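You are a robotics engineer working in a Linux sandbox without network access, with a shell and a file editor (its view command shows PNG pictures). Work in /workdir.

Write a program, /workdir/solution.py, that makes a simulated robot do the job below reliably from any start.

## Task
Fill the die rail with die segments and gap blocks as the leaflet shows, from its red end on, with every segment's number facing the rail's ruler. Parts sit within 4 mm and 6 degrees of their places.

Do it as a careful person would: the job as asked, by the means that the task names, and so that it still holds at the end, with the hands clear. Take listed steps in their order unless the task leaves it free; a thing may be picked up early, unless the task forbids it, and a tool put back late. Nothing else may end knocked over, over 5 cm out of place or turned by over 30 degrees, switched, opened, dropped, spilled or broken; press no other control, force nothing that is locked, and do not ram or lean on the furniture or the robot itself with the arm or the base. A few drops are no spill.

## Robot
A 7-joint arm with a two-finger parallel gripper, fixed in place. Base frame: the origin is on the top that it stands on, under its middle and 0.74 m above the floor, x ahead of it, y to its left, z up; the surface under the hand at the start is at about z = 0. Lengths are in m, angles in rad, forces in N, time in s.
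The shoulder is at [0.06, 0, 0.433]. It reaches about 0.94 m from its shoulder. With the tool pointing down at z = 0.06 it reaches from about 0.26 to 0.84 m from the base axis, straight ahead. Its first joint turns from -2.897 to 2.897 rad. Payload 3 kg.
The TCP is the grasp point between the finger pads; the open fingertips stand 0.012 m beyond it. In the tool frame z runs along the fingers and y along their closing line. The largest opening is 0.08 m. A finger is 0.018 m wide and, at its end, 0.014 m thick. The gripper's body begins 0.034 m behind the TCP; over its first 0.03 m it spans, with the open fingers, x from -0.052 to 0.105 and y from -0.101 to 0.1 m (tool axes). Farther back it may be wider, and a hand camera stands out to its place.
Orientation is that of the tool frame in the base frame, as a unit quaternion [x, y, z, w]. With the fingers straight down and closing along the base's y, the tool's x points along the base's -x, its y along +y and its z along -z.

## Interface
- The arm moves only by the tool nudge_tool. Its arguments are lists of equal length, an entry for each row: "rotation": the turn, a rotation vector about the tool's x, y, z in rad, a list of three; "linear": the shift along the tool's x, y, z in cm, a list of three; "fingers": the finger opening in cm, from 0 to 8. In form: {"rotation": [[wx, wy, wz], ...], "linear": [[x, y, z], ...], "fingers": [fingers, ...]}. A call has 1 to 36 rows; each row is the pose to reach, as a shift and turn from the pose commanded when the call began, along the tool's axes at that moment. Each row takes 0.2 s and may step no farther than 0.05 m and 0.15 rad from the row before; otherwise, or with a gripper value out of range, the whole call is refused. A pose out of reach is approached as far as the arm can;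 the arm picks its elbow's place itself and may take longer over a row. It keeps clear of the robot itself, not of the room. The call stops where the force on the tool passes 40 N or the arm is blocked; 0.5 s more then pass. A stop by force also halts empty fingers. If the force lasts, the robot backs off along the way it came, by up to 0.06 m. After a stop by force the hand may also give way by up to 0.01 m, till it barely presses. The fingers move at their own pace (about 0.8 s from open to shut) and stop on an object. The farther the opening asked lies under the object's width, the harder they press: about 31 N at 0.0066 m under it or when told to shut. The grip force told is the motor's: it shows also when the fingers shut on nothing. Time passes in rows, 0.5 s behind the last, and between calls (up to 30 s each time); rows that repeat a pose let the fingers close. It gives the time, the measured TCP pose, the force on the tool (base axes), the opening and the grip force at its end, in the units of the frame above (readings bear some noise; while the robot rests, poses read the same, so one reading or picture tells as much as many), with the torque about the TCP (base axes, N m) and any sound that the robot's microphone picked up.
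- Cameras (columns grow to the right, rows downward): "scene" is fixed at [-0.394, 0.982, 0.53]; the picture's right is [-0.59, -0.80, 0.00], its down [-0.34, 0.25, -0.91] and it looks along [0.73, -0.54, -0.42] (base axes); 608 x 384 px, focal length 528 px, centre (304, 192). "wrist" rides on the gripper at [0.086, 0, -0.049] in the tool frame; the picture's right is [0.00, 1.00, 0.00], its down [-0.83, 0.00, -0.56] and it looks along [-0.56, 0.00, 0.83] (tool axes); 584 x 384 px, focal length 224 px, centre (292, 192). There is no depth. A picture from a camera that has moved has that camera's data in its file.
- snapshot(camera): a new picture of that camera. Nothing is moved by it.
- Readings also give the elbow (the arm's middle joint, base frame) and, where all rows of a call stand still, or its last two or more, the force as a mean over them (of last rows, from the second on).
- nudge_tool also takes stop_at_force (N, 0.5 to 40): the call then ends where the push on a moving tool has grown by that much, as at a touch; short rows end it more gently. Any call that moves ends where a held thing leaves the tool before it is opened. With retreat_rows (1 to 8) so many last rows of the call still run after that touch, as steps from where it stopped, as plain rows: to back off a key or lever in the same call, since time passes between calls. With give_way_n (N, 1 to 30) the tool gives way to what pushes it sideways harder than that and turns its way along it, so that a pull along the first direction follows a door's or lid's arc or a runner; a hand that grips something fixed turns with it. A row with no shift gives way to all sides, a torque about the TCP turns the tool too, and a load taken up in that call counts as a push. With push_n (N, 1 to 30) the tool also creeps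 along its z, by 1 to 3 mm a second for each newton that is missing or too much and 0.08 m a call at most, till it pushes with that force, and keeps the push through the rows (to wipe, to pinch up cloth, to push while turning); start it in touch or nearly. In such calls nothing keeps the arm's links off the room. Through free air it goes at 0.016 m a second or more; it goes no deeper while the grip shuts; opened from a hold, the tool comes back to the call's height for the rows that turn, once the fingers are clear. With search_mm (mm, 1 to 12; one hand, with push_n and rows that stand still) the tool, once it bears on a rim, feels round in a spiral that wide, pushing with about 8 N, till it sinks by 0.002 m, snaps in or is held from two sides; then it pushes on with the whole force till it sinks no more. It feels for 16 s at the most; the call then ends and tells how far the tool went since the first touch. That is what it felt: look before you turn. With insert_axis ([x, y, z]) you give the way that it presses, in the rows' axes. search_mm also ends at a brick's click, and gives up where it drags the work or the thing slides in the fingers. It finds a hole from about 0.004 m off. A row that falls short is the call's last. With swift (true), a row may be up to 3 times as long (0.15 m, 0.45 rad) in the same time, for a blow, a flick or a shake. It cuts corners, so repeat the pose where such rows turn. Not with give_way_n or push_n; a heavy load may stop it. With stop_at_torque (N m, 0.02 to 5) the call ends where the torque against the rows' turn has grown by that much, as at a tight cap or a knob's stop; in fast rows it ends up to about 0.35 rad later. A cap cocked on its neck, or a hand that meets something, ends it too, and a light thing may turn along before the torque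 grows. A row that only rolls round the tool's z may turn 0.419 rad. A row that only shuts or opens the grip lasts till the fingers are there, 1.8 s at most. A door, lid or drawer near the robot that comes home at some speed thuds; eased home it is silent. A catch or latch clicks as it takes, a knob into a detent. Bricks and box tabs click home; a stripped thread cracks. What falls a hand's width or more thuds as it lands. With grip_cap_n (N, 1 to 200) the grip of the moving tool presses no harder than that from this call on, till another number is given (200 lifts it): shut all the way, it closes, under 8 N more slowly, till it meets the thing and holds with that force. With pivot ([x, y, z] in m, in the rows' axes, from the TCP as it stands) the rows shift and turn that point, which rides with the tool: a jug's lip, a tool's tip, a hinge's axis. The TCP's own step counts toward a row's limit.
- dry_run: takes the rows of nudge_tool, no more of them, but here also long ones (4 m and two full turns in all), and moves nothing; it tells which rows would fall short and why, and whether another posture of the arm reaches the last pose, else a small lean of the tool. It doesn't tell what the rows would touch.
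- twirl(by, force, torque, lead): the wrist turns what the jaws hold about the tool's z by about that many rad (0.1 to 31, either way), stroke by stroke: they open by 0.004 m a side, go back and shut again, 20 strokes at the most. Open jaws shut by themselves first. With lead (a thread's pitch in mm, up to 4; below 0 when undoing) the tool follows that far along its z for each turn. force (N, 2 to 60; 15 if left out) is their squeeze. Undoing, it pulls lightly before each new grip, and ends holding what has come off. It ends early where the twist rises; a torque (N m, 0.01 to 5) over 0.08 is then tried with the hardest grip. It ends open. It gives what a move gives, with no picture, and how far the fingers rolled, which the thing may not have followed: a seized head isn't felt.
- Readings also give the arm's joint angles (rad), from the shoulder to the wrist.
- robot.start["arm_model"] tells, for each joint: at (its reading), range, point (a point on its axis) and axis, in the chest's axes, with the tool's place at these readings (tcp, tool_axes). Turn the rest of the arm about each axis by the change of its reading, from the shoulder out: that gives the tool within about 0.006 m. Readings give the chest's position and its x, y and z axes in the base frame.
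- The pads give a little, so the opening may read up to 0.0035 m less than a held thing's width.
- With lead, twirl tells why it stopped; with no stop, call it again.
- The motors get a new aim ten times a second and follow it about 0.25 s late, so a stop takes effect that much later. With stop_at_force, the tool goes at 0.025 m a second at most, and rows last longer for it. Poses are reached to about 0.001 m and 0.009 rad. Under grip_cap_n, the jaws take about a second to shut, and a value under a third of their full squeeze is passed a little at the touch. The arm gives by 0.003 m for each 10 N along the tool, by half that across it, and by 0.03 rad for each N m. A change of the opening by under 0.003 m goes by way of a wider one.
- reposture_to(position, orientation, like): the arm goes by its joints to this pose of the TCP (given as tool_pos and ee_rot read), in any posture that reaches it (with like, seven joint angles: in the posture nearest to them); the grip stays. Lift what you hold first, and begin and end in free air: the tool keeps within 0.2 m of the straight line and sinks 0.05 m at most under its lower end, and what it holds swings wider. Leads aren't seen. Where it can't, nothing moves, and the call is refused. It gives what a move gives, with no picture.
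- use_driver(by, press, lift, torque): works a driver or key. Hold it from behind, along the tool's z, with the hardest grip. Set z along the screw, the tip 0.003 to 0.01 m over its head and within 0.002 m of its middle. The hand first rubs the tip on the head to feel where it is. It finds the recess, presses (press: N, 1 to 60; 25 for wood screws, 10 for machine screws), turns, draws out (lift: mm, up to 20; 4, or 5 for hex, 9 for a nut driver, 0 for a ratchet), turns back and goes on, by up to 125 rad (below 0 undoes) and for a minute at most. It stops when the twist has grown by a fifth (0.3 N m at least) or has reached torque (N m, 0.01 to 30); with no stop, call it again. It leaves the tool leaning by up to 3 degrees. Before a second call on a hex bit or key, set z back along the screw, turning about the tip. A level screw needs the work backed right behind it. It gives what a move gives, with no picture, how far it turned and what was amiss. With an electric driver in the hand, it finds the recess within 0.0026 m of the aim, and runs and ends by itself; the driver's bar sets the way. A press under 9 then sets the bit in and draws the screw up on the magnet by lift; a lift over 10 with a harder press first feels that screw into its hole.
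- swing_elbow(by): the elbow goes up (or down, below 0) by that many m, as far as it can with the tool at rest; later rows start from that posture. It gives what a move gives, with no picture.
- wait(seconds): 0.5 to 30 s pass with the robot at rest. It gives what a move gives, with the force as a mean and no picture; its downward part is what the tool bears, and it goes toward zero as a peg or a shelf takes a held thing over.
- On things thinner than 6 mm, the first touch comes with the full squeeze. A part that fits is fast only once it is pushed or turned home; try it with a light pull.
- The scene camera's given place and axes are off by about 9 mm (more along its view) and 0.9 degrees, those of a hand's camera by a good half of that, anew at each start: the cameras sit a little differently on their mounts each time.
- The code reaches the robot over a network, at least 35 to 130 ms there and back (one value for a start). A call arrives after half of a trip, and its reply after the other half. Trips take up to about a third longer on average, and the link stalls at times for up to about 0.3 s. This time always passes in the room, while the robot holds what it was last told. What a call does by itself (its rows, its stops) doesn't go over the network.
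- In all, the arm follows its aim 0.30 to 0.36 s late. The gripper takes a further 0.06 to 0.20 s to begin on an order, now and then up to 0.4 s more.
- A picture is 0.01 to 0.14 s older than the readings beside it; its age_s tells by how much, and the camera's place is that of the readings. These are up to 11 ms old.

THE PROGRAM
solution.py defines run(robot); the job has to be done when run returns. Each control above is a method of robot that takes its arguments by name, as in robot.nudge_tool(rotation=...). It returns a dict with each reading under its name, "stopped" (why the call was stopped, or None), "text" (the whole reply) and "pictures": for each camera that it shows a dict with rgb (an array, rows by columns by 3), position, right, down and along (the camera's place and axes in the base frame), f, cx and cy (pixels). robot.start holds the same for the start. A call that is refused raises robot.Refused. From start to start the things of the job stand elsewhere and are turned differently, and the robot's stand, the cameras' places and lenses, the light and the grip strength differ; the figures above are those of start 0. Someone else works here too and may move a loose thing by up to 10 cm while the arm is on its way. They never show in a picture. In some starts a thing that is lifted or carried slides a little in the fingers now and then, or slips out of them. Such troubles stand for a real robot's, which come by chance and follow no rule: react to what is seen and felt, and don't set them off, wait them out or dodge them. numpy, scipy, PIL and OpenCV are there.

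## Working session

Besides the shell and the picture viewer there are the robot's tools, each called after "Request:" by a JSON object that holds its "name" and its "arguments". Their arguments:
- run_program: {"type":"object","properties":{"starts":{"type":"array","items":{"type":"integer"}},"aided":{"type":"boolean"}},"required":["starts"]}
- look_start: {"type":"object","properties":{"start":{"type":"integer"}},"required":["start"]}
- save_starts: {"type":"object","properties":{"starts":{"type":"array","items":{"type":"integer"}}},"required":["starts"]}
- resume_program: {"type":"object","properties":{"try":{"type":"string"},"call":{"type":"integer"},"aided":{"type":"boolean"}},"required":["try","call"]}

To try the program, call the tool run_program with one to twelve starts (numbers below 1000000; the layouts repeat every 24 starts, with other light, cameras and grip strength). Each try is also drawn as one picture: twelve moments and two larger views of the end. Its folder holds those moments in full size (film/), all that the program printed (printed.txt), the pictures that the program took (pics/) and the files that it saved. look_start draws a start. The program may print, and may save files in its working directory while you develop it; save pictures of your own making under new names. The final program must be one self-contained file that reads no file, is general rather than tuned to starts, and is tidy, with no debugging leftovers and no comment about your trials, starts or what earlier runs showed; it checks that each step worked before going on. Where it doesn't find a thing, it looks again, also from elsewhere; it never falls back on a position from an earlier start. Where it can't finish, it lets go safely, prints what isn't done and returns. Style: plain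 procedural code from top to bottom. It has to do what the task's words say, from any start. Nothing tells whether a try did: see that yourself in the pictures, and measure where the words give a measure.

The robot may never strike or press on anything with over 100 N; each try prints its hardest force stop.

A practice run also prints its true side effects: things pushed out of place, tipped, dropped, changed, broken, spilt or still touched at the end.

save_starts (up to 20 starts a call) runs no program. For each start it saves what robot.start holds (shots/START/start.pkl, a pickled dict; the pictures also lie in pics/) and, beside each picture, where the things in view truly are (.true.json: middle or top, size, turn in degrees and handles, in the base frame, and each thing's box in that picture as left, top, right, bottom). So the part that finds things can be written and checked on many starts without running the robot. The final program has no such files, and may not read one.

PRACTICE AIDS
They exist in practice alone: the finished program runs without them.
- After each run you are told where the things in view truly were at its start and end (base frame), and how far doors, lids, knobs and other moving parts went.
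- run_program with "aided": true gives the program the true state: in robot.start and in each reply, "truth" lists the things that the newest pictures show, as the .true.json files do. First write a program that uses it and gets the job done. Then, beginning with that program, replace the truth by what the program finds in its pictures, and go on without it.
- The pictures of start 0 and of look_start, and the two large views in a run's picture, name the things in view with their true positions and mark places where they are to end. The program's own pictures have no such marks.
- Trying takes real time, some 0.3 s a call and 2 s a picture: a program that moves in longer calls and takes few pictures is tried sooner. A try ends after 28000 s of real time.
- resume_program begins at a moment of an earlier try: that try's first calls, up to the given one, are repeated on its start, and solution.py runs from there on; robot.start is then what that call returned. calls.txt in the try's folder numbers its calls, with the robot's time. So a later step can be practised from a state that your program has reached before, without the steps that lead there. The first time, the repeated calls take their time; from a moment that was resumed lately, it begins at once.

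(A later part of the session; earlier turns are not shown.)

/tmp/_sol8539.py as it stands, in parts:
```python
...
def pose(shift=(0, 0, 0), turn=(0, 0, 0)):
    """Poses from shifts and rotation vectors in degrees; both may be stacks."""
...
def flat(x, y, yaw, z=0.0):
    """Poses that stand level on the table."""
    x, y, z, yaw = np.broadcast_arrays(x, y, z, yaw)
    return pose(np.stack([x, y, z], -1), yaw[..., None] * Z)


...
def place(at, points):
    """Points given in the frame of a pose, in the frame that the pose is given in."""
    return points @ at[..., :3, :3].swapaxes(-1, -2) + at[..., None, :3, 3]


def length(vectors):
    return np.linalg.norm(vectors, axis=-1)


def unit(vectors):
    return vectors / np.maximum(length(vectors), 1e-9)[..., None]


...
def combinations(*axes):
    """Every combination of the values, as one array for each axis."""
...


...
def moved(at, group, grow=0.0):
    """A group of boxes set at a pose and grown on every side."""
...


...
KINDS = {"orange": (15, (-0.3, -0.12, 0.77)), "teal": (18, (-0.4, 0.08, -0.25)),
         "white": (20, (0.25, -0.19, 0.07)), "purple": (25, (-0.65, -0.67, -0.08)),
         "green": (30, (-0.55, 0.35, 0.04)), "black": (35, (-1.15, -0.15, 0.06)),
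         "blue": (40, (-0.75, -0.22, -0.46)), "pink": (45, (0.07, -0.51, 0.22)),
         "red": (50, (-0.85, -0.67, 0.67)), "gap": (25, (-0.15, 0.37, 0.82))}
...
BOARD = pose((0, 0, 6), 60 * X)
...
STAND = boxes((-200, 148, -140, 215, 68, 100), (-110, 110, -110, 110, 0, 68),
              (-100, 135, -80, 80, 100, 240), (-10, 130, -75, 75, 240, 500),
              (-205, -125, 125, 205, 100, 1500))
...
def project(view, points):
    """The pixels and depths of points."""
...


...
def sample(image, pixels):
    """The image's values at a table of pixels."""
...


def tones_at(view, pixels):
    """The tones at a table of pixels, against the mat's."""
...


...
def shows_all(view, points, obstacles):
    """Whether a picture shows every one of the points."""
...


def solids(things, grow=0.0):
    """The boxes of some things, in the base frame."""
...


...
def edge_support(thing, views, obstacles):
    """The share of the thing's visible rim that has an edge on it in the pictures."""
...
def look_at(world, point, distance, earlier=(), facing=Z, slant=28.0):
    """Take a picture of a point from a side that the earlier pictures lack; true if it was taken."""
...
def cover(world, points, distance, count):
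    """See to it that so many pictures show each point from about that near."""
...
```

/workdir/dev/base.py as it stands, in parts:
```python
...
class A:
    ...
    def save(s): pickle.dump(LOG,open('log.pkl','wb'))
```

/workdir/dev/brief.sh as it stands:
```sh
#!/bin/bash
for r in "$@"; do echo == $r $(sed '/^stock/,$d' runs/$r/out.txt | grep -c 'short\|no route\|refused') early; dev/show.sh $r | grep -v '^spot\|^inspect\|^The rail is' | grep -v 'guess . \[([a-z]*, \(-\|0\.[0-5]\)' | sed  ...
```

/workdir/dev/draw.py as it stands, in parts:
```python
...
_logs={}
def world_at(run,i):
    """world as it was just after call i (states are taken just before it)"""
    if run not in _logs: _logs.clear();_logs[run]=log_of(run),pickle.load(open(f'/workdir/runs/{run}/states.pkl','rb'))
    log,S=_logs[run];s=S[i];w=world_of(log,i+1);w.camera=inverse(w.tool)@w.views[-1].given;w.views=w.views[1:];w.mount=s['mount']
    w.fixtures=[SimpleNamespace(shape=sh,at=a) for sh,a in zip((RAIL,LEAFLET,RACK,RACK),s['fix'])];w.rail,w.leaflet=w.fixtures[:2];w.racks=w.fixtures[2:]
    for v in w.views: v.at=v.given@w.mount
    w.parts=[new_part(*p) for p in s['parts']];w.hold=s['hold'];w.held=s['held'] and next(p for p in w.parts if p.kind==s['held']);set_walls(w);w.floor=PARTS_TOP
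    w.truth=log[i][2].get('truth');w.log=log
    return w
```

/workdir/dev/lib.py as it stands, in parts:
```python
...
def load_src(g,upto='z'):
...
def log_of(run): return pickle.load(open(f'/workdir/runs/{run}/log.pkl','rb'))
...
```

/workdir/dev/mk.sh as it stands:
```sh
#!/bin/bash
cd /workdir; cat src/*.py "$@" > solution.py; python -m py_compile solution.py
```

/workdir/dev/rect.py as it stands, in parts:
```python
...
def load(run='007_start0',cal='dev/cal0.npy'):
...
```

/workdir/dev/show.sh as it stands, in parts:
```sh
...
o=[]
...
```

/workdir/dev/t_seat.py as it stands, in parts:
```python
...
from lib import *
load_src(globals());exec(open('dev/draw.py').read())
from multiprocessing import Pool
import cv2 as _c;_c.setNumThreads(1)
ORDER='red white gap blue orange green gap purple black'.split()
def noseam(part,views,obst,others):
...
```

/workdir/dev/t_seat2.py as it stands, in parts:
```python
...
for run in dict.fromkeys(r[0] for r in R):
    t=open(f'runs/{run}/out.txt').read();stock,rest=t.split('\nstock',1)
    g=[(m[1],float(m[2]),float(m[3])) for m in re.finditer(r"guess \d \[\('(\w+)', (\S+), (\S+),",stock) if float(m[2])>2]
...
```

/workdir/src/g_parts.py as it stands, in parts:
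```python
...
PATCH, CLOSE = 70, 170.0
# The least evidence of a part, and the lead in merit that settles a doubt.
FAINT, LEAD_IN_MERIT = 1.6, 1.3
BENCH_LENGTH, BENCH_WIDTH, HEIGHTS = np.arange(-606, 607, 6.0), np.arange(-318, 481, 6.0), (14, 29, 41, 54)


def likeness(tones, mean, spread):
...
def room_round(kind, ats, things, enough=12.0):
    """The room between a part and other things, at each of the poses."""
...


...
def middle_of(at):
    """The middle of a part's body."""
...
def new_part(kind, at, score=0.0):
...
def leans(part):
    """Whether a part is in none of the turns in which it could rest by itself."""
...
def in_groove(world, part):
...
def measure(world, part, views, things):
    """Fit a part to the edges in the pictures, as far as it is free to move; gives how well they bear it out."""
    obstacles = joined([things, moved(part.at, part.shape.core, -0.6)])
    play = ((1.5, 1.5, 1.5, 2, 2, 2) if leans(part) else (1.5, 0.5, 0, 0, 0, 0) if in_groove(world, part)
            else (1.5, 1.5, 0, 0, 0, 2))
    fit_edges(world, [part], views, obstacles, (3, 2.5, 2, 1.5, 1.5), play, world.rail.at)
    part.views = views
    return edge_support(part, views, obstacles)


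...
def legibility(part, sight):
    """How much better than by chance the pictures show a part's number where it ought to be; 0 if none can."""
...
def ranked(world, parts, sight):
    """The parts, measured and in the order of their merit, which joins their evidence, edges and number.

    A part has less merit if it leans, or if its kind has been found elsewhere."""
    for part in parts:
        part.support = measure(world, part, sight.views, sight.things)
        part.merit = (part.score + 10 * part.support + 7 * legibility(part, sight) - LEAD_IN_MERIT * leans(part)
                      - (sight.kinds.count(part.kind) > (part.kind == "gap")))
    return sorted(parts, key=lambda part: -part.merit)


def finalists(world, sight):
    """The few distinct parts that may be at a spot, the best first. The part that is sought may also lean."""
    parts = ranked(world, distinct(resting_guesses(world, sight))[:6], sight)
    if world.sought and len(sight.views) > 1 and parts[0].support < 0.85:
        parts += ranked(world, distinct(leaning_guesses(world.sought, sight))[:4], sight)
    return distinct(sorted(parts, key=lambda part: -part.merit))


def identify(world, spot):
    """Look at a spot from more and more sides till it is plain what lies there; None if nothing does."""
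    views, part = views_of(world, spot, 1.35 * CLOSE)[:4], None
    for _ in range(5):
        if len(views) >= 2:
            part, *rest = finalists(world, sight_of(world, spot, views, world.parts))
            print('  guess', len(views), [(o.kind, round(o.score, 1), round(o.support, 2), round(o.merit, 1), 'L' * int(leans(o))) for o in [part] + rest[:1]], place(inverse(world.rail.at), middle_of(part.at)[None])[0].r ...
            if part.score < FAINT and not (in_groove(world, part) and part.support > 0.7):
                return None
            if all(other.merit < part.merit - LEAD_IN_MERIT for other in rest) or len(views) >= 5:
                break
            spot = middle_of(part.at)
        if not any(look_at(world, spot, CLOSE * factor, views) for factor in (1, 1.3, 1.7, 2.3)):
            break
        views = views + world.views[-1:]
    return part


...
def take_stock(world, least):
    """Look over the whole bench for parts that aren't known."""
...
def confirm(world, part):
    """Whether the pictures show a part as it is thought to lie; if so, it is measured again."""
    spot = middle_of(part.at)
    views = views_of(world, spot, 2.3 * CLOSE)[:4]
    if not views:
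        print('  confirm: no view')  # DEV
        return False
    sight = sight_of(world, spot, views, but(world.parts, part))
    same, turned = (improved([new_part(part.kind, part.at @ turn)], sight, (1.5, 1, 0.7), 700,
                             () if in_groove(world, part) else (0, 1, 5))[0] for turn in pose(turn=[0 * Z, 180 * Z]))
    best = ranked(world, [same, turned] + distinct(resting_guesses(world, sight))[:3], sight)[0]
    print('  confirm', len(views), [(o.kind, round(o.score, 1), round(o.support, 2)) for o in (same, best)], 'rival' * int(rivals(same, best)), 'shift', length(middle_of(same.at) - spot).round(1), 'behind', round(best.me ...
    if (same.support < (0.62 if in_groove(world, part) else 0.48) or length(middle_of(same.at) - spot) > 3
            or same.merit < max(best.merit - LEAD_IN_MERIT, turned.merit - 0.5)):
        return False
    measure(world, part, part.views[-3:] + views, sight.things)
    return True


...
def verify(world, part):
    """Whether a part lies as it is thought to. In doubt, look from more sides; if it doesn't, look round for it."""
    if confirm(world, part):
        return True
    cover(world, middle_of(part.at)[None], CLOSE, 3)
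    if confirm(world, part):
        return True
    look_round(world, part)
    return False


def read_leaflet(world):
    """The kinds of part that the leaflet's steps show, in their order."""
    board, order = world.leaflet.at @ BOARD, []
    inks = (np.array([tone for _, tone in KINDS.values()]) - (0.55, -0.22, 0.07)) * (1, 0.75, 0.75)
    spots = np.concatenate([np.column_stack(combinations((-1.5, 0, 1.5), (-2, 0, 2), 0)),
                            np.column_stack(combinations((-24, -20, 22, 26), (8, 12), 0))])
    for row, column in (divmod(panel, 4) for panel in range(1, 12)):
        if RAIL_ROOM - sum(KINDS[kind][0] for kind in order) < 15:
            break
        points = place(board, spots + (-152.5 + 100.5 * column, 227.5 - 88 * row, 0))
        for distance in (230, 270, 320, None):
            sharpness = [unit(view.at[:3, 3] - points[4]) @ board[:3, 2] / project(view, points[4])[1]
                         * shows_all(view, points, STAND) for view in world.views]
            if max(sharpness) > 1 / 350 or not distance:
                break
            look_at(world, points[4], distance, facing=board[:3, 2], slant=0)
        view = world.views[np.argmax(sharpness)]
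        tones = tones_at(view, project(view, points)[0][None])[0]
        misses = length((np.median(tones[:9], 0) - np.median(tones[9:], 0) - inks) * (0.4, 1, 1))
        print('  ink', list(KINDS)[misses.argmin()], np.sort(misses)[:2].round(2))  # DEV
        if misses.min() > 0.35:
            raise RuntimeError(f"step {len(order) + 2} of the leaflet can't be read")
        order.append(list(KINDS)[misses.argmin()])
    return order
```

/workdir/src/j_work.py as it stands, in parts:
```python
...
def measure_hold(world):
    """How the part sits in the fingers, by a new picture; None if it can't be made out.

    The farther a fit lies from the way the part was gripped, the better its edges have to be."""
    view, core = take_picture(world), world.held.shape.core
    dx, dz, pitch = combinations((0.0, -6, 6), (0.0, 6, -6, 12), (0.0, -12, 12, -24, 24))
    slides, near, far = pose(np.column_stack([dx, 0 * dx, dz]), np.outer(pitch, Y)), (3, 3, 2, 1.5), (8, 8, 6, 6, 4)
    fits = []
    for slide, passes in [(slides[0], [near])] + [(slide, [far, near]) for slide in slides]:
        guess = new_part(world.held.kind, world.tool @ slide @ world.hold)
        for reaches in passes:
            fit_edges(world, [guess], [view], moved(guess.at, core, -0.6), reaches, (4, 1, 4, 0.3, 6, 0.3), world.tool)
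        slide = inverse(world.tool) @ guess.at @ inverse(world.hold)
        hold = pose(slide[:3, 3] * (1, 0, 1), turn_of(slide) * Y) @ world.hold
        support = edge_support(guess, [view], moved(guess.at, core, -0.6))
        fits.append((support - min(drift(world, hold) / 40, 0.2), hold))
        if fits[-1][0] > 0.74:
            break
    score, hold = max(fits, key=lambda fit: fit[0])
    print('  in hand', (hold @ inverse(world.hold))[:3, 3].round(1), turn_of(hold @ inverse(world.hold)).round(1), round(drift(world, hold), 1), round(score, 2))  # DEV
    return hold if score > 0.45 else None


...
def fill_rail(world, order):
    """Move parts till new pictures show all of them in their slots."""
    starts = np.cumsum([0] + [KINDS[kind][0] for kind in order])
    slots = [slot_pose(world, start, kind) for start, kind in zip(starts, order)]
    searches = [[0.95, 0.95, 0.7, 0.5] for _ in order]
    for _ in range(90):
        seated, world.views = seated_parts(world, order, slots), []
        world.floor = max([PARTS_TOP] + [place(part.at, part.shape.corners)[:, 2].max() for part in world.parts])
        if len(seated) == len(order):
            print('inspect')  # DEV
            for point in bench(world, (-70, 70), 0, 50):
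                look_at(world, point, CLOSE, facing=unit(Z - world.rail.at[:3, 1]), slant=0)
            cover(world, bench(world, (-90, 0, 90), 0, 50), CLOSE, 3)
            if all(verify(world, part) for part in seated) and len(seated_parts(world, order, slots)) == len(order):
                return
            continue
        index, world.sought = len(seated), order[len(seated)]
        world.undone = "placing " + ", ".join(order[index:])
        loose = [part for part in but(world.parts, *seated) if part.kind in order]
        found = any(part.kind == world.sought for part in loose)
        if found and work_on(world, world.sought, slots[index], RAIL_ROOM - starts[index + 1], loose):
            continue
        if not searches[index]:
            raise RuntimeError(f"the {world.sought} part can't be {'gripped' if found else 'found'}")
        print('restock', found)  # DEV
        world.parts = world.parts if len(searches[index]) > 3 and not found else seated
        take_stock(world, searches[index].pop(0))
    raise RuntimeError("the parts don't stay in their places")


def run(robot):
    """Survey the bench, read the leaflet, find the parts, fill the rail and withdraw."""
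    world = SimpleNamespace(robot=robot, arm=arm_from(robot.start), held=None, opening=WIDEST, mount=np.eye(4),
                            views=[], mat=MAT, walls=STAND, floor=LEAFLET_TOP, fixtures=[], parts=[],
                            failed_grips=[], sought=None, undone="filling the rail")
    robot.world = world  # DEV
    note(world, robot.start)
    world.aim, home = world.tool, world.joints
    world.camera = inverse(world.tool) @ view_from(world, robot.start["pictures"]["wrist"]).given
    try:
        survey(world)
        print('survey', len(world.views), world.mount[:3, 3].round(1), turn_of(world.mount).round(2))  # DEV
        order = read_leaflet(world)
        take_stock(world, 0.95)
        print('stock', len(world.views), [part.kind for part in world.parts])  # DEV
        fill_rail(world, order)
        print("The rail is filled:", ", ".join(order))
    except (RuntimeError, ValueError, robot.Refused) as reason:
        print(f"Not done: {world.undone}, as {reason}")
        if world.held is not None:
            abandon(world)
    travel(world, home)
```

```bash
cd /workdir && cp -r src dev/src_026 && python3 - <<'E'
def sub(f,a,b):
    s=open(f).read();assert s.count(a)==1,(f,a,s.count(a));open(f,'w').write(s.replace(a,b))
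g='src/g_parts.py';j='src/j_work.py'
sub(g,"    return edge_support(part, views, obstacles)\n","    return edge_support(part, views, obstacles) / world.crispness\n")
sub(g,"""        part.support = measure(world, part, sight.views, sight.things)
        part.merit = (part.score + 10 * part.support + 7 * legibility(part, sight) - LEAD_IN_MERIT * leans(part)
""","""        part.support = measure(world, part, sight.views, sight.things)
        part.legibility = legibility(part, sight)
        part.merit = (part.score + 10 * part.support + 7 * part.legibility - LEAD_IN_MERIT * leans(part)
""")
sub(g,"def finalists(world, sight):",'''def borne_out(part, least):
    """Whether enough of a part's edges are seen. Flush neighbours hide some, so fewer will do if its number is seen."""
    return part.support > least - 0.15 * (part.legibility > 0.15)


def finalists(world, sight):''')
sub(g,"(in_groove(world, part) and part.support > 0.7)","(in_groove(world, part) and borne_out(part, 0.7))")
sub(g,"    if (same.support < (0.62 if in_groove(world, part) else 0.48) or","    if (not borne_out(same, 0.62 if in_groove(world, part) else 0.48) or")
sub(g,"""    cover(world, middle_of(part.at)[None], CLOSE, 3)
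    if confirm""","""    look_at(world, middle_of(part.at), CLOSE, facing=unit(Z - part.at[:3, 1]), slant=0)
    cover(world, middle_of(part.at)[None], CLOSE, 3)
    if confirm""")
sub(g,"def read_leaflet(world):",'''def look_for(world, kind, at):
    """Whether a part that isn't known lies at a pose. Whatever was thought to lie there is forgotten."""
    part = new_part(kind, at)
    world.parts = [other for other in world.parts if room_round(kind, at[None], solids([other]))[0] > -4] + [part]
    return verify(world, part)


def read_leaflet(world):''')
sub(j,"        support = edge_support(guess, [view], moved(guess.at, core, -0.6))\n","        support = edge_support(guess, [view], moved(guess.at, core, -0.6)) / world.crispness\n")
sub(j,"""            continue
""".join(["loose):\n",""]),"""loose):
            continue
        if not found and look_for(world, world.sought, slots[index]):
            continue
""")
sub(j,'failed_grips=[], sought=None,','failed_grips=[], sought=None, crispness=1.0,')
sub(j,"        take_stock(world, 0.95)\n","        take_stock(world, 0.95)\n        world.crispness = min(np.median([CRISP] + [part.support for part in world.parts]) / CRISP, 1)\n")
sub(g,"FAINT, LEAD_IN_MERIT = 1.6, 1.3\n","FAINT, LEAD_IN_MERIT = 1.6, 1.3\n# The share of a part's edges that a sharp camera shows; less is asked of a softer one.\nCRISP = 0.8\n")
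sub(j,"print('stock', len(world.views), [part.kind for part in world.parts])","print('stock', len(world.views), [part.kind for part in world.parts], 'crisp', round(world.crispness, 2))")
s=open('dev/draw.py').read().replace("w.truth=log[i][2].get('truth');","w.crispness=1.0;w.truth=log[i][2].get('truth');");open('dev/draw.py','w').write(s)
E
diff -r dev/src_026 src | grep '^[<>]' | cut -c1-150 | head -60
cat > dev/t_fixsup.py <<'E'
import sys;sys.path.insert(0,'dev')
from lib import *
load_src(globals());exec(open('dev/draw.py').read())
import re
for run in sys.argv[1:]:
    log=log_of(run);S=pickle.load(open(f'runs/{run}/states.pkl','rb'))
    i=[i for i in S if S[i]['fix']][0];w=world_at(run,i-0) ;w.views=w.views[:]
    ob=solids(w.fixtures,-.6)
    print(run,len(w.views),[round(edge_support(t,w.views,ob),2) for t in w.fixtures],'shifted',[round(max(edge_support(SimpleNamespace(shape=t.shape,at=t.at@m),w.views,ob) for m in (flat(0,7,0.),flat(0,-7,0.),flat(0,0,3.))),2) for t in w.fixtures],'along',[round(edge_support(SimpleNamespace(shape=t.shape,at=t.at@flat(15,0,0.)),w.views,ob),2) for t in w.fixtures],re.findall(r'found (\S+)',open(f'runs/{run}/out.txt').read())[:5],re.findall(r'ink \w+ (.*)',open(f'runs/{run}/out.txt').read())[:0])
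E
python3 dev/t_fixsup.py 027_start184 027_start183 027_start180 024_start171 020_start156 020_start151 025_start4242 024_start166; grep ink runs/027_start184/out.txt | tr '\n' ' '
```

```text
> # The share of a part's edges that a sharp camera shows; less is asked of a softer one.
> CRISP = 0.8
<     return edge_support(part, views, obstacles)
>     return edge_support(part, views, obstacles) / world.crispness
<         part.merit = (part.score + 10 * part.support + 7 * legibility(part, sight) - LEAD_IN_MERIT * leans(part)
>         part.legibility = legibility(part, sight)
>         part.merit = (part.score + 10 * part.support + 7 * part.legibility - LEAD_IN_MERIT * leans(part)
> def borne_out(part, least):
>     """Whether enough of a part's edges are seen. Flush neighbours hide some, so fewer will do if its number is seen."""
>     return part.support > least - 0.15 * (part.legibility > 0.15)
> 
> 
<             if part.score < FAINT and not (in_groove(world, part) and part.support > 0.7):
>             if part.score < FAINT and not (in_groove(world, part) and borne_out(part, 0.7)):
<     if (same.support < (0.62 if in_groove(world, part) else 0.48) or length(middle_of(same.at) - spot) > 3
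>     if (not borne_out(same, 0.62 if in_groove(world, part) else 0.48) or length(middle_of(same.at) - spot) > 3
>     look_at(world, middle_of(part.at), CLOSE, facing=unit(Z - part.at[:3, 1]), slant=0)
> 
> 
> def look_for(world, kind, at):
>     """Whether a part that isn't known lies at a pose. Whatever was thought to lie there is forgotten."""
>     part = new_part(kind, at)
>     world.parts = [other for other in world.parts if room_round(kind, at[None], solids([other]))[0] > -4] + [part]
>     return verify(world, part)
<         support = edge_support(guess, [view], moved(guess.at, core, -0.6))
>         support = edge_support(guess, [view], moved(guess.at, core, -0.6)) / world.crispness
>         if not found and look_for(world, world.sought, slots[index]):
>             continue
<                             failed_grips=[], sought=None, undone="filling the rail")
>                             failed_grips=[], sought=None, crispness=1.0, undone="filling the rail")
<         print('stock', len(world.views), [part.kind for part in world.parts])  # DEV
>         world.crispness = min(np.median([CRISP] + [part.support for part in world.parts]) / CRISP, 1)
>         print('stock', len(world.views), [part.kind for part in world.parts], 'crisp', round(world.crispness, 2))  # DEV
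027_start184 5 [np.float64(0.77), np.float64(0.83), np.float64(0.82), np.float64(0.85)] shifted [np.float64(0.44), np.float64(0.31), np.float64(0.4), np.float64(0.4)] along [np.float64(0.54), np.float64(0.47), np.float64(0.6), np.float64(0.65)] ['0.89', '0.97', '0.82', '0.97', '0.91'] []
027_start183 5 [np.float64(0.8), np.float64(0.89), np.float64(0.81), np.float64(0.88)] shifted [np.float64(0.44), np.float64(0.31), np.float64(0.42), np.float64(0.46)] along [np.float64(0.55), np.float64(0.52), np.float64(0.58), np.float64(0.66)] ['0.93', '0.95', '0.82', '0.82', '0.96'] []
027_start180 6 [np.float64(0.78), np.float64(0.86), np.float64(0.79), np.float64(0.82)] shifted [np.float64(0.43), np.float64(0.34), np.float64(0.38), np.float64(0.4)] along [np.float64(0.49), np.float64(0.48), np.float64(0.66), np.float64(0.67)] ['1.0', '1.01', '0.81', '0.98', '0.93'] []
024_start171 5 [np.float64(0.78), np.float64(0.85), np.float64(0.83), np.float64(0.86)] shifted [np.float64(0.42), np.float64(0.28), np.float64(0.38), np.float64(0.38)] along [np.float64(0.55), np.float64(0.44), np.float64(0.69), np.float64(0.66)] ['0.88', '0.96', '0.79', '0.95', '0.91'] []
020_start156 6 [np.float64(0.86), np.float64(0.86), np.float64(0.83), np.float64(0.87)] shifted [np.float64(0.5), np.float64(0.46), np.float64(0.43), np.float64(0.42)] along [np.float64(0.53), np.float64(0.51), np.float64(0.68), np.float64(0.7)] ['0.98', '1.02', '0.98', '0.93'] []
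020_start151 6 [np.float64(0.74), np.float64(0.84), np.float64(0.83), np.float64(0.81)] shifted [np.float64(0.44), np.float64(0.31), np.float64(0.37), np.float64(0.4)] along [np.float64(0.5), np.float64(0.5), np.float64(0.64), np.float64(0.64)] ['0.97', '0.98', '0.79', '0.96', '0.87'] []
025_start4242 5 [np.float64(0.88), np.float64(0.84), np.float64(0.83), np.float64(0.81)] shifted [np.float64(0.55), np.float64(0.57), np.float64(0.48), np.float64(0.45)] along [np.float64(0.57), np.float64(0.56), np.float64(0.7), np.float64(0.65)] ['1.0', '0.99', '0.79', '0.95', '0.9'] []
024_start166 6 [np.float64(0.88), np.float64(0.79), np.float64(0.89), np.float64(0.93)] shifted [np.float64(0.52), np.float64(0.51), np.float64(0.43), np.float64(0.44)] along [np.float64(0.62), np.float64(0.55), np.float64(0.71), np.float64(0.73)] ['0.95', '0.96', '0.8', '0.91', '0.89'] []
  ink red [0.11 0.53]   ink white [0.05 0.25]   ink gap [0.06 0.35]   ink blue [0.11 0.37]   ink orange [0.24 0.3 ]   ink green [0.05 0.31]   ink gap [0.07 0.37]   ink purple [0.04 0.42]   ink black [0.1  0.35]   guess 3 [('pink', 7.9, 0.74, 17.1, ''), ('blue', 5.2, 0.68, 9.9, '')] [-105.  115.   31.] 1.0 stock 30 ['gap', 'blue', 'red', 'green', 'purple', 'gap', 'white', 'orange', 'black', 'pink', 'teal']   guess 2 [('pink', 7.0, 0.75, 15.9, ''), ('pink', 4.6, 0.69, 11.5, '')] [-106.  115.   31.] 1.0   guess 2 [('pink', 8.3, 0.77, 17.3, ''), ('pink', 5.4, 0.59, 11.4, '')] [-106.  115.   31.] 1.0   guess 3 [('pink', 3.2, 0.67, 9.9, ''), ('green', 2.4, 0.7, 9.4, '')] [157.   0.  45.] 1.0   guess 4 [('green', 2.6, 0.63, 10.2, ''), ('pink', 3.1, 0.67, 8.7, '')] [165.  -0.  45.] 1.0   guess 2 [('pink', 8.6, 0.69, 17.2, ''), ('blue', 6.0, 0.66, 10.9, '')] [-106.  115.   31.] 1.0 
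```

```bash
cd /workdir && python3 - <<'E'
import re,glob,numpy as np,collections
D=collections.defaultdict(list)
for f in glob.glob('runs/0*/out.txt'):
    for m in re.finditer(r'  ink (\w+) \[(\S+) +(\S+) *\]',open(f).read()): D[m[1]].append((round(float(m[3])-float(m[2]),2),float(m[2]),f.split('/')[1]))
for k,v in D.items(): print(k,len(v),sorted(v)[:4],'worst miss',max(x[1] for x in v))
E
cat > dev/t_ink.py <<'E'
import sys;sys.path.insert(0,'dev')
from lib import *
load_src(globals());exec(open('dev/draw.py').read())
from PIL import Image
rows=[]
for run in sys.argv[1:]:
    log=log_of(run);S=pickle.load(open(f'runs/{run}/states.pkl','rb'))
    i=[i for i in S if S[i]['parts']][0];w=world_at(run,i);board=w.leaflet.at@BOARD;row=[]
    for panel in (2,3,5,6):
        r,c=divmod(panel,4);ctr=np.array((-152.5+100.5*c,227.5-88*r,0));p=place(board,ctr[None])
        sh=[unit(v.at[:3,3]-p[0])@board[:3,2]/project(v,p[0])[1]*shows_all(v,p,STAND) for v in w.views];v=w.views[np.argmax(sh)]
        gx,gy=np.meshgrid(np.linspace(-30,30,240),np.linspace(25,-25,200));P=place(board,np.stack([gx,gy,0*gx],-1)+ctr)
        im=sample(np.float32(v.raw),project(v,P)[0]).clip(0,255).astype('u1');im=np.ascontiguousarray(im)
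        for x,y in zip(*combinations((-1.5,0,1.5),(-2,0,2))): cv2.circle(im,(int(120+4*x),int(100-4*y)),1,(0,255,255),-1)
        row.append(im);print(run,panel,round(1/max(sh)),end='; ')
    rows.append(np.hstack(row));print()
Image.fromarray(np.vstack(rows)).save('dev/a.png')
E
python3 dev/t_ink.py 027_start184 027_start183 025_start4242
```

```text
red 61 [(0.28, 0.14, '023_start156'), (0.29, 0.14, '020_start156'), (0.33, 0.13, '025_start777777'), (0.34, 0.12, '016_start75')] worst miss 0.15
white 61 [(0.16, 0.08, '024_start171'), (0.18, 0.06, '020_start150'), (0.18, 0.06, '023_start150'), (0.18, 0.06, '024_start164')] worst miss 0.08
gap 122 [(0.22, 0.08, '017_start114'), (0.23, 0.07, '018_start124'), (0.23, 0.07, '019_start134'), (0.23, 0.07, '023_start153')] worst miss 0.08
blue 61 [(0.19, 0.13, '019_start148'), (0.2, 0.13, '020_start152'), (0.2, 0.13, '020_start156'), (0.2, 0.13, '027_start180')] worst miss 0.13
orange 61 [(0.05, 0.26, '020_start156'), (0.05, 0.26, '023_start156'), (0.06, 0.24, '023_start153'), (0.06, 0.24, '027_start184')] worst miss 0.26
green 61 [(0.22, 0.06, '017_start114'), (0.23, 0.05, '025_start4242'), (0.23, 0.06, '016_start90'), (0.23, 0.08, '017_start99')] worst miss 0.09
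purple 61 [(0.18, 0.11, '017_start114'), (0.19, 0.1, '019_start121'), (0.27, 0.06, '024_start169'), (0.35, 0.02, '020_start155')] worst miss 0.11
black 61 [(0.23, 0.11, '017_start114'), (0.23, 0.15, '019_start121'), (0.23, 0.17, '024_start167'), (0.24, 0.11, '020_start152')] worst miss 0.17
027_start184 2 249; 027_start184 3 246; 027_start184 5 298; 027_start184 6 297; 
027_start183 2 235; 027_start183 3 224; 027_start183 5 229; 027_start183 6 251; 
025_start4242 2 225; 025_start4242 3 165; 025_start4242 5 274; 025_start4242 6 244; 
```

View /workdir/dev/a.png

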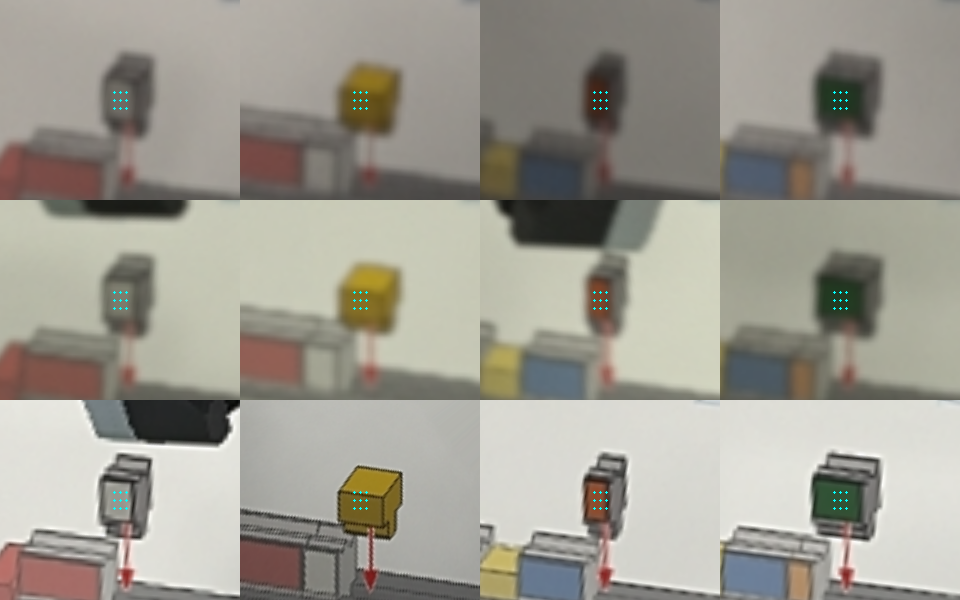

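```bash
cd /workdir && cat > dev/t_ink2.py <<'E'
import sys;sys.path.insert(0,'dev')
from lib import *
load_src(globals());exec(open('dev/draw.py').read())
out=[]
for d in sorted(glob.glob('runs/02[0457]_*')+glob.glob('runs/019_*')):
    run=d.split('/')[1]
    if not os.path.exists(d+'/states.pkl'): continue
    log=log_of(run);S=pickle.load(open(f'runs/{run}/states.pkl','rb'))
    i=[i for i in S if S[i]['parts']][0];_logs.clear();_logs[run]=log,S;w=world_at(run,i);board=w.leaflet.at@BOARD
    for panel in range(1,10):
        r,c=divmod(panel,4);ctr=np.array((-152.5+100.5*c,227.5-88*r,0));p=place(board,ctr[None])
        paper=place(board,np.column_stack(combinations((-24,-20,22,26),(8,12),0))+ctr)
        sh=[unit(v.at[:3,3]-p[0])@board[:3,2]/project(v,p[0])[1]*shows_all(v,np.r_[p,paper],STAND) for v in w.views];v=w.views[np.argmax(sh)]
        gx,gy=np.meshgrid(np.arange(-10,10.1,.5),np.arange(-6,6.1,.5));P=place(board,np.stack([gx,gy,0*gx],-1)+ctr)
        out.append((run,panel,tones_at(v,project(v,P)[0])-np.median(tones_at(v,project(v,paper)[0][None])[0],0)))
pickle.dump(out,open('dev/ink.pkl','wb'))
E
python3 dev/t_ink2.py; cat > dev/t_ink3.py <<'E'
import sys;sys.path.insert(0,'dev')
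from lib import *
load_src(globals(),'b')
O=pickle.load(open('dev/ink.pkl','rb'));ORDER='red white gap blue orange green gap purple black'.split();K=list(KINDS)
inks=(np.array([t for _,t in KINDS.values()])-(0.55,-0.22,0.07))*(1,.75,.75)
def ev(name,xs,ys,inks=inks,wt=(.4,1,1),show=False):
    D={}
    for run,panel,T in O:
        t=np.median(T[np.ix_((np.array(ys)*2+12).astype(int),(np.array(xs)*2+20).astype(int))].reshape(-1,3),0)
        m=length((t-inks)*wt);k=K.index(ORDER[panel-1]);o=np.delete(np.arange(len(K)),k);D.setdefault(K[k],[]).append((m[o].min()-m[k],m[k],K[o[m[o].argmin()]],t))
    print(name,' '.join('%s %.2f/%.2f(%s)'%(k,min(x[0] for x in v),max(x[1] for x in v),min(v,key=lambda x:x[0])[2][:3]) for k,v in D.items()))
    if show:
        for k,v in D.items(): A=np.array([x[3] for x in v]);print('  ',k,inks[K.index(k)],A.mean(0),A.min(0),A.max(0))
ev('old',(-1.5,0,1.5),(-2,0,2))
for xs in [(-1.5,-.5,.5),(-1.5,-1,-.5),(-1,-.5,0),(-2,-1,0)]: ev(str(xs),xs,(-2,0,2),show=xs==(-1.5,-1,-.5))
E
python3 dev/t_ink3.py
```

```text
old red 0.33/0.15(pin) white 0.18/0.07(pin) gap 0.22/0.08(ora) blue 0.19/0.13(pur) orange 0.04/0.26(pin) green 0.22/0.09(tea) purple 0.27/0.09(pin) black 0.22/0.17(pur)
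(-1.5, -0.5, 0.5) red 0.33/0.15(pin) white 0.18/0.07(pin) gap 0.23/0.08(ora) blue 0.19/0.13(pur) orange 0.05/0.24(red) green 0.23/0.10(tea) purple 0.28/0.09(pin) black 0.22/0.17(pur)
(-1.5, -1, -0.5) red 0.32/0.15(pin) white 0.18/0.07(pin) gap 0.22/0.08(ora) blue 0.19/0.13(pur) orange 0.07/0.24(red) green 0.22/0.10(tea) purple 0.29/0.09(pin) black 0.22/0.17(pur)
   red [-1.4  -0.34  0.45] [-1.29 -0.44  0.42] [-1.42 -0.49  0.39] [-1.15 -0.41  0.47]
   white [-0.3   0.02  0.  ] [-0.4   0.01  0.02] [-0.46  0.    0.01] [-0.31  0.02  0.03]
   gap [-0.7   0.44  0.56] [-0.73  0.4   0.58] [-0.85  0.37  0.55] [-0.64  0.45  0.64]
   blue [-1.3  0.  -0.4] [-1.25 -0.1  -0.37] [-1.32 -0.12 -0.41] [-1.21 -0.09 -0.35]
   orange [-0.85  0.08  0.52] [-0.95 -0.08  0.47] [-1.01 -0.11  0.37] [-0.88 -0.07  0.57]
   green [-1.1   0.43 -0.02] [-1.21  0.43 -0.04] [-1.33  0.4  -0.05] [-1.16  0.47 -0.01]
   purple [-1.2  -0.34 -0.11] [-1.24 -0.38 -0.13] [-1.33 -0.41 -0.15] [-1.12 -0.34 -0.07]
   black [-1.7   0.05 -0.01] [-1.52 -0.01 -0.02] [-1.58 -0.03 -0.05] [-1.34  0.01  0.07]
(-1, -0.5, 0) red 0.32/0.16(pin) white 0.18/0.07(pin) gap 0.23/0.08(ora) blue 0.19/0.13(pur) orange 0.06/0.23(red) green 0.22/0.10(tea) purple 0.29/0.09(pin) black 0.22/0.17(pur)
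(-2, -1, 0) red 0.32/0.15(pin) white 0.18/0.07(pin) gap 0.22/0.08(ora) blue 0.19/0.13(pur) orange 0.05/0.24(red) green 0.22/0.10(tea) purple 0.28/0.09(pin) black 0.22/0.17(pur)
```

```bash
cd /workdir && cat >> dev/t_ink3.py <<'E'
print()
T=np.array([t for _,t in KINDS.values()])
for off,sc in [((.55,-.14,.07),(1,.75,.75)),((.55,-.12,.1),(1,.8,.75)),((.7,-.12,.1),(.85,.85,.75)),((.7,-.1,.1),(.85,.85,.75)),((.75,-.12,.1),(.8,.85,.75))]:
    ev(str((off,sc)),(-1.5,-1,-.5),(-2,0,2),(T-off)*sc)
E
python3 dev/t_ink3.py | tail -5
```

```text
((0.55, -0.14, 0.07), (1, 0.75, 0.75)) red 0.32/0.11(pin) white 0.22/0.08(pin) gap 0.33/0.09(ora) blue 0.24/0.08(tea) orange 0.15/0.20(pin) green 0.25/0.13(tea) purple 0.25/0.07(pin) black 0.21/0.17(tea)
((0.55, -0.12, 0.1), (1, 0.8, 0.75)) red 0.33/0.10(pin) white 0.23/0.10(pin) gap 0.34/0.11(ora) blue 0.22/0.08(tea) orange 0.21/0.17(pin) green 0.28/0.12(tea) purple 0.18/0.12(pin) black 0.21/0.18(gre)
((0.7, -0.12, 0.1), (0.85, 0.85, 0.75)) red 0.33/0.09(pin) white 0.26/0.09(pin) gap 0.32/0.10(ora) blue 0.24/0.08(tea) orange 0.21/0.17(pin) green 0.27/0.12(tea) purple 0.14/0.14(pin) black 0.26/0.14(whi)
((0.7, -0.1, 0.1), (0.85, 0.85, 0.75)) red 0.32/0.10(pin) white 0.27/0.11(pin) gap 0.36/0.10(ora) blue 0.23/0.07(tea) orange 0.23/0.16(pin) green 0.28/0.13(tea) purple 0.13/0.15(pin) black 0.25/0.15(tea)
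((0.75, -0.12, 0.1), (0.8, 0.85, 0.75)) red 0.34/0.08(pin) white 0.26/0.10(pin) gap 0.32/0.10(ora) blue 0.24/0.08(tea) orange 0.21/0.17(pin) green 0.27/0.13(tea) purple 0.14/0.14(pin) black 0.26/0.13(whi)
```

```bash
cd /workdir && python3 - <<'E'
def sub(f,a,b):
    s=open(f).read();assert s.count(a)==1,(f,a,s.count(a));open(f,'w').write(s.replace(a,b))
g='src/g_parts.py'
sub(g,"(0.55, -0.22, 0.07)) * (1, 0.75, 0.75)","(0.55, -0.12, 0.1)) * (1, 0.8, 0.75)")
sub(g,"combinations((-1.5, 0, 1.5), (-2, 0, 2), 0)","combinations((-1.5, -1, -0.5), (-2, 0, 2), 0)")
E
cat > dev/soft.py <<'E'

# ---- stress (not part of the final program)
_view_from = view_from
def view_from(world, picture):
    return _view_from(world, dict(picture, rgb=cv2.GaussianBlur(np.float32(picture['rgb']), (0, 0), 0.55) * 0.88))
_verify = verify; _lost = set()
def verify(world, part):
    n = sum(in_groove(world, p) for p in world.parts)
    if part.kind == 'orange' and in_groove(world, part) and n not in _lost:
        _lost.add(n); print('CHAOS forget', n)
        world.parts = [p for p in world.parts if not (in_groove(world, p) and p.kind in ('orange', 'green', 'white'))]
        _lost.update(range(n - 4, n) if n == 5 else range(10))
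        return False
    return _verify(world, part)
E
bash dev/mk.sh dev/soft.py dev/shim.py
```

```text
(no output)
```

Request:
{"name": "run_program", "arguments": {"starts": [184,183,180,171], "aided": false}}

```text
start 184: the program ran to its end; ended at 732 s after 342 calls; force stops 0; side effects: none; picture: runs/028_start184/film.png
truly, at the start (base frame, m): red die segment middle [0.778, 0.108, 0.021], turned -137.0 degrees; white die segment middle [0.291, -0.285, 0.021], turned -145.0 degrees; gap block middle [0.629, 0.268, 0.015], turned 19.0 degrees; blue die segment middle [0.484, -0.062, 0.021], turned 79.0 degrees; orange die segment middle [0.648, 0.084, 0.021], turned 119.0 degrees; green die segment middle [0.452, 0.041, 0.021], turned -137.0 degrees; gap block middle [0.144, -0.247, 0.015], turned -112.0 degrees; purple die segment middle [0.541, -0.013, 0.021], turned -110.0 degrees; black die segment middle [0.379, -0.016, 0.021], turned 135.0 degrees; pink die segment middle [0.651, 0.184, 0.03], turned -135.0 degrees
truly, at the end (base frame, m): red die segment middle [0.477, 0.172, 0.043], turned -135.0 degrees; white die segment middle [0.452, 0.148, 0.043], turned -135.0 degrees; gap block middle [0.436, 0.132, 0.037], turned -135.0 degrees; blue die segment middle [0.413, 0.109, 0.043], turned -135.0 degrees; orange die segment middle [0.394, 0.089, 0.043], turned -135.0 degrees; green die segment middle [0.377, 0.074, 0.043], turned -135.0 degrees; gap block middle [0.358, 0.054, 0.037], turned -135.0 degrees; purple die segment middle [0.341, 0.036, 0.043], turned -135.0 degrees; black die segment middle [0.319, 0.015, 0.043], turned -135.0 degrees; pink die segment middle [0.651, 0.184, 0.03], turned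 -135.0 degrees
confirm 3 [('black', 3.0, 0.71), ('black', 3.0, 0.71)]  shift 1.3 behind 0.0 -2.9
The rail is filled: red, white, gap, blue, orange, green, gap, purple, black
real 1521 s, cpu 161 s, calls 343

start 183: the program ran to its end; ended at 1215 s after 533 calls; force stops 0; side effects: none; picture: runs/028_start183/film.png
truly, at the start (base frame, m): red die segment middle [0.274, 0.216, 0.021], turned -157.0 degrees; white die segment middle [0.684, 0.353, 0.016], turned 0.0 degrees; gap block middle [0.425, 0.342, 0.015], turned -133.0 degrees; blue die segment middle [0.351, 0.348, 0.016], turned -35.0 degrees; orange die segment middle [0.208, 0.358, 0.021], turned 171.0 degrees; green die segment middle [0.536, 0.226, 0.021], turned 42.0 degrees; gap block middle [0.77, 0.206, 0.015], turned 15.0 degrees; purple die segment middle [0.476, 0.331, 0.021], turned 177.0 degrees; black die segment middle [0.403, 0.232, 0.021], turned 38.0 degrees; leaflet middle [0.357, 0.508, 0.133], turned 4.0 degrees; pink die segment middle [0.16, 0.28, 0.03], turned 0.0 degrees
truly, at the end (base frame, m): red die segment middle [0.291, 0.165, 0.043], turned 0.0 degrees; white die segment middle [0.326, 0.165, 0.043], turned 0.0 degrees; gap block middle [0.349, 0.165, 0.037], turned 0.0 degrees; blue die segment middle [0.381, 0.165, 0.043], turned 0.0 degrees; orange die segment middle [0.408, 0.165, 0.043], turned 0.0 degrees; green die segment middle [0.431, 0.165, 0.043], turned 0.0 degrees; gap block middle [0.458, 0.165, 0.037], turned 180.0 degrees; purple die segment middle [0.483, 0.165, 0.043], turned 0.0 degrees; black die segment middle [0.514, 0.165, 0.043], turned 0.0 degrees; leaflet middle [0.357, 0.508, 0.133], turned 4.0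 degrees; pink die segment middle [0.16, 0.28, 0.03], turned 0.0 degrees
confirm 4 [('black', 2.7, 0.7), ('black', 3.0, 0.71)]  shift 0.6 behind 0.2 -3.1
The rail is filled: red, white, gap, blue, orange, green, gap, purple, black
real 2665 s, cpu 280 s, calls 534

start 180: the program ran to its end; ended at 862 s after 385 calls; force stops 0; side effects: none; picture: runs/028_start180/film.png
truly, at the start (base frame, m): red die segment middle [0.441, 0.617, 0.021], turned -32.0 degrees; white die segment middle [0.422, 0.013, 0.021], turned 97.0 degrees; gap block middle [0.161, 0.608, 0.015], turned -91.0 degrees; blue die segment middle [0.338, 0.338, 0.021], turned 66.0 degrees; orange die segment middle [0.379, 0.461, 0.021], turned 98.0 degrees; green die segment middle [0.401, 0.161, 0.021], turned 81.0 degrees; gap block middle [0.275, -0.072, 0.015], turned 144.0 degrees; purple die segment middle [0.284, 0.342, 0.021], turned -166.0 degrees; black die segment middle [0.411, -0.055, 0.016], turned -93.0 degrees; leaflet middle [0.566, 0.31, 0.133], turned -81.0 degrees; teal die segment middle [0.33, -0.08, 0.03], turned -90.0 degrees
truly, at the end (base frame, m): red die segment middle [0.215, 0.459, 0.043], turned -90.0 degrees; white die segment middle [0.215, 0.424, 0.043], turned -90.0 degrees; gap block middle [0.215, 0.401, 0.037], turned -90.0 degrees; blue die segment middle [0.215, 0.369, 0.043], turned -90.0 degrees; orange die segment middle [0.215, 0.341, 0.043], turned -90.0 degrees; green die segment middle [0.215, 0.319, 0.043], turned -90.0 degrees; gap block middle [0.215, 0.291, 0.037], turned -90.0 degrees; purple die segment middle [0.215, 0.266, 0.043], turned -90.0 degrees; black die segment middle [0.215, 0.236, 0.043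], turned -90.0 degrees; leaflet middle [0.566, 0.31, 0.133], turned -81.0 degrees; teal die segment middle [0.33, -0.08, 0.03], turned -90.0 degrees
confirm 2 [('black', 2.7, 0.69), ('black', 3.3, 0.68)]  shift 0.8 behind 0.4 -1.9
The rail is filled: red, white, gap, blue, orange, green, gap, purple, black
real 1852 s, cpu 212 s, calls 386

start 171: the program ran to its end; ended at 669 s after 303 calls; force stops 0; side effects: none; picture: runs/028_start171/film.png
truly, at the start (base frame, m): red die segment middle [0.753, 0.155, 0.021], turned 44.0 degrees; white die segment middle [0.478, -0.018, 0.021], turned -158.0 degrees; gap block middle [0.627, 0.377, 0.015], turned 81.0 degrees; blue die segment middle [0.538, 0.148, 0.021], turned -60.0 degrees; orange die segment middle [0.5, 0.337, 0.021], turned 107.0 degrees; green die segment middle [0.442, 0.028, 0.021], turned 45.0 degrees; gap block middle [0.327, -0.288, 0.015], turned 84.0 degrees; purple die segment middle [0.465, -0.098, 0.021], turned 143.0 degrees; black die segment middle [0.311, -0.384, 0.021], turned 128.0 degrees; pink die segment middle [0.651, 0.184, 0.03], turned -135.0 degrees; leaflet middle [0.607, -0.196, 0.133], turned -124.0 degrees
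truly, at the end (base frame, m): red die segment middle [0.477, 0.172, 0.043], turned -135.0 degrees; white die segment middle [0.452, 0.148, 0.043], turned -135.0 degrees; gap block middle [0.358, 0.054, 0.037], turned 45.0 degrees; blue die segment middle [0.413, 0.109, 0.043], turned -135.0 degrees; orange die segment middle [0.393, 0.09, 0.043], turned -135.0 degrees; green die segment middle [0.378, 0.073, 0.043], turned -135.0 degrees; gap block middle [0.436, 0.132, 0.037], turned -135.0 degrees; purple die segment middle [0.341, 0.036, 0.043], turned -135.0 degrees; black die segment middle [0.319, 0.015, 0.043], turned -135.0 degrees; pink die segment middle [0.651, 0.184, 0.03], turned -135.0 degrees; leaflet middle [0.607, -0.196, 0.133], turned -124.0 degrees
confirm 3 [('black', 3.6, 0.65), ('black', 3.8, 0.62)]  shift 1.1 behind 0.0 -3.5
The rail is filled: red, white, gap, blue, orange, green, gap, purple, black
real 1418 s, cpu 149 s, calls 304
```

```bash
cd /workdir; for s in 184 180 171; do echo == $s $(grep -o 'crisp.*' runs/028_start$s/out.txt) ink $(grep '  ink orange' runs/028_start$s/out.txt); sed -n '/^stock/,$p' runs/028_start$s/out.txt | grep -A4 CHAOS | cut -c1-100 | sed 's/  */ /g' | grep -v "gripped\|at grip\|lifted"; grep -c "restock" runs/028_start$s/out.txt; done; grep -o 'crisp.*' runs/028_start183/out.txt; dev/brief.sh 028_start183 | cut -c1-260 | head -90
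```

```text
== 184 crisp 0.79 ink ink orange [0.19 0.37]
CHAOS forget 5
 confirm: no view
 confirm 3 [('white', 0.7, 0.89), ('white', 0.7, 0.89)] shift 0.2 behind 0.0 -2.5
 confirm: no view
 confirm 3 [('orange', 1.2, 0.75), ('orange', 1.2, 0.75)] shift 0.3 behind 0.0 -4.8
--
CHAOS forget 9
 confirm: no view
 confirm 3 [('white', 0.8, 0.86), ('white', 0.8, 0.86)] shift 0.6 behind 0.0 -2.6
 confirm: no view
 confirm 3 [('orange', 1.0, 0.63), ('orange', 1.0, 0.63)] shift 0.5 behind 0.0 -4.4
0
== 180 crisp 0.89 ink ink orange [0.16 0.39]
CHAOS forget 5
 confirm: no view
 confirm 3 [('white', 1.3, 0.83), ('white', 1.3, 0.83)] shift 0.7 behind 0.0 -5.5
 confirm: no view
 confirm 3 [('orange', 1.4, 0.76), ('orange', 1.4, 0.76)] shift 0.2 behind 0.0 -3.7
--
CHAOS forget 9
 confirm: no view
 confirm 3 [('white', 1.2, 0.8), ('white', 1.2, 0.8)] shift 0.4 behind 0.0 -5.7
 confirm: no view
 confirm 3 [('orange', 0.8, 0.66), ('green', 2.6, 0.8)] rival shift 0.1 behind 2.7 -2.4
1
== 171 crisp 0.92 ink ink orange [0.15 0.4 ]
CHAOS forget 5
 confirm: no view
 confirm 3 [('white', 1.1, 0.78), ('white', 1.1, 0.78)] shift 0.1 behind 0.0 -2.5
 confirm: no view
 confirm 3 [('orange', 1.1, 0.73), ('orange', 1.3, 0.76)] shift 0.6 behind 0.7 -3.2
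--
CHAOS forget 9
 confirm: no view
 confirm 3 [('white', 0.8, 0.77), ('white', 0.8, 0.77)] shift 0.2 behind 0.0 -2.2
 confirm: no view
 confirm 3 [('orange', 0.8, 0.66), ('pink', 3.1, 0.78)] rival shift 0.6 behind 0.5 -3.4
0
crisp 0.83
== 028_start183 0 early
stock 28
0 red X t0 mat 0 @79 |  in hand [-0.5 -0. -1.5] [-0. -4.1 0. ] 3.0 0.68
0 red Y t10 rail 0 @97 | 1 white X t0 mat 0 @114 | 1 white X t30 mat 0 @133 |  in hand [-2.6 0. 0.1] [-0. 4. 0.] 3.5 0.85
1 white Y t0 rail 0 @148 | 2 gap Y t0 rail 0 @166 |  pick failed 0.1
 guess 2 [(gap, 6.3, 1.08, 17.0, ), (gap, 5.2, 0.52, 10.4, )] [571. 30. 22.] 1.0
2 gap Y t0 rail 0 @183 | 3 blue X t10 mat 0 @202 | 3 blue X t30 mat 0 @223 |  short 12.6 the held thing left the tool @ 231
 abandon 0.0
 guess 2 [(blue, 8.9, 0.89, 17.8, ), (blue, 8.2, 0.89, 16.0, )] [ 134. -115. 20.] -1.0
3 blue X t30 mat 0 @242 |  in hand [-1.4 0. -1.5] [-0. 9. -0.] 3.9 0.42
 abandon 39.9
 guess 2 [(blue, 12.0, 0.58, 17.7, ), (blue, 10.4, 0.51, 15.5, )] [ 209. -115. 16.] 0.0
3 blue X t0 mat 0 @269 |  confirm 1 [(blue, 10.8, 0.74), (blue, 13.2, 0.65)] rival shift 0.6 behind 1.4 -4.1
3 blue X t30 mat 0 @287 |  in hand [-2.1 -0. 0.4] [ 0. 6.4 -0. ] 3.6 0.74
3 blue Y t0 rail 0 @302 |  short 22.0 stopped in row 9: the held thing left the tool @ 308
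 pick failed 0.0
 guess 2 [(blue, 8.8, 0.78, 16.5, ), (pink, 7.6, 0.7, 13.6, )] [ 257. -161. 22.] 1.0
3 blue Y t0 rail 0 @320 | 4 orange X t0 mat 0 @338 |  in hand [ 0.5 -0. 15. ] [-0. 29.4 -0. ] 26.3 0.47
 in hand [-1.7 -0. 4.5] [-0. -1.7 -0. ] 5.7 0.63
 confirm 1 [(orange, -1.3, 0.22), (orange, 5.8, 0.93)] rival shift 4.8 behind 16.5 0.3
 confirm 3 [(orange, -0.6, 0.23), (orange, 4.4, 0.84)] rival shift 4.0 behind 14.5 0.5
 guess 3 [(orange, 4.5, 0.85, 15.4, ), (orange, 3.3, 0.78, 11.1, )] [ 227. -105. 16.] 0.0
4 orange X t30 mat 0 @374 |  in hand [-1.5 -0. 0.7] [0. 7.1 0. ] 4.1 0.81
4 orange Y t0 rail 0 @391 | CHAOS forget 5
 confirm: no view
 confirm: no view
5 green Y t0 rail 0 @421 | 6 gap Y t10 rail 0 @437 | 7 purple Y t0 rail 0 @460 | 8 black Y t0 rail 0 @476 | CHAOS forget 9
 confirm: no view
 confirm: no view
 confirm: no view
```

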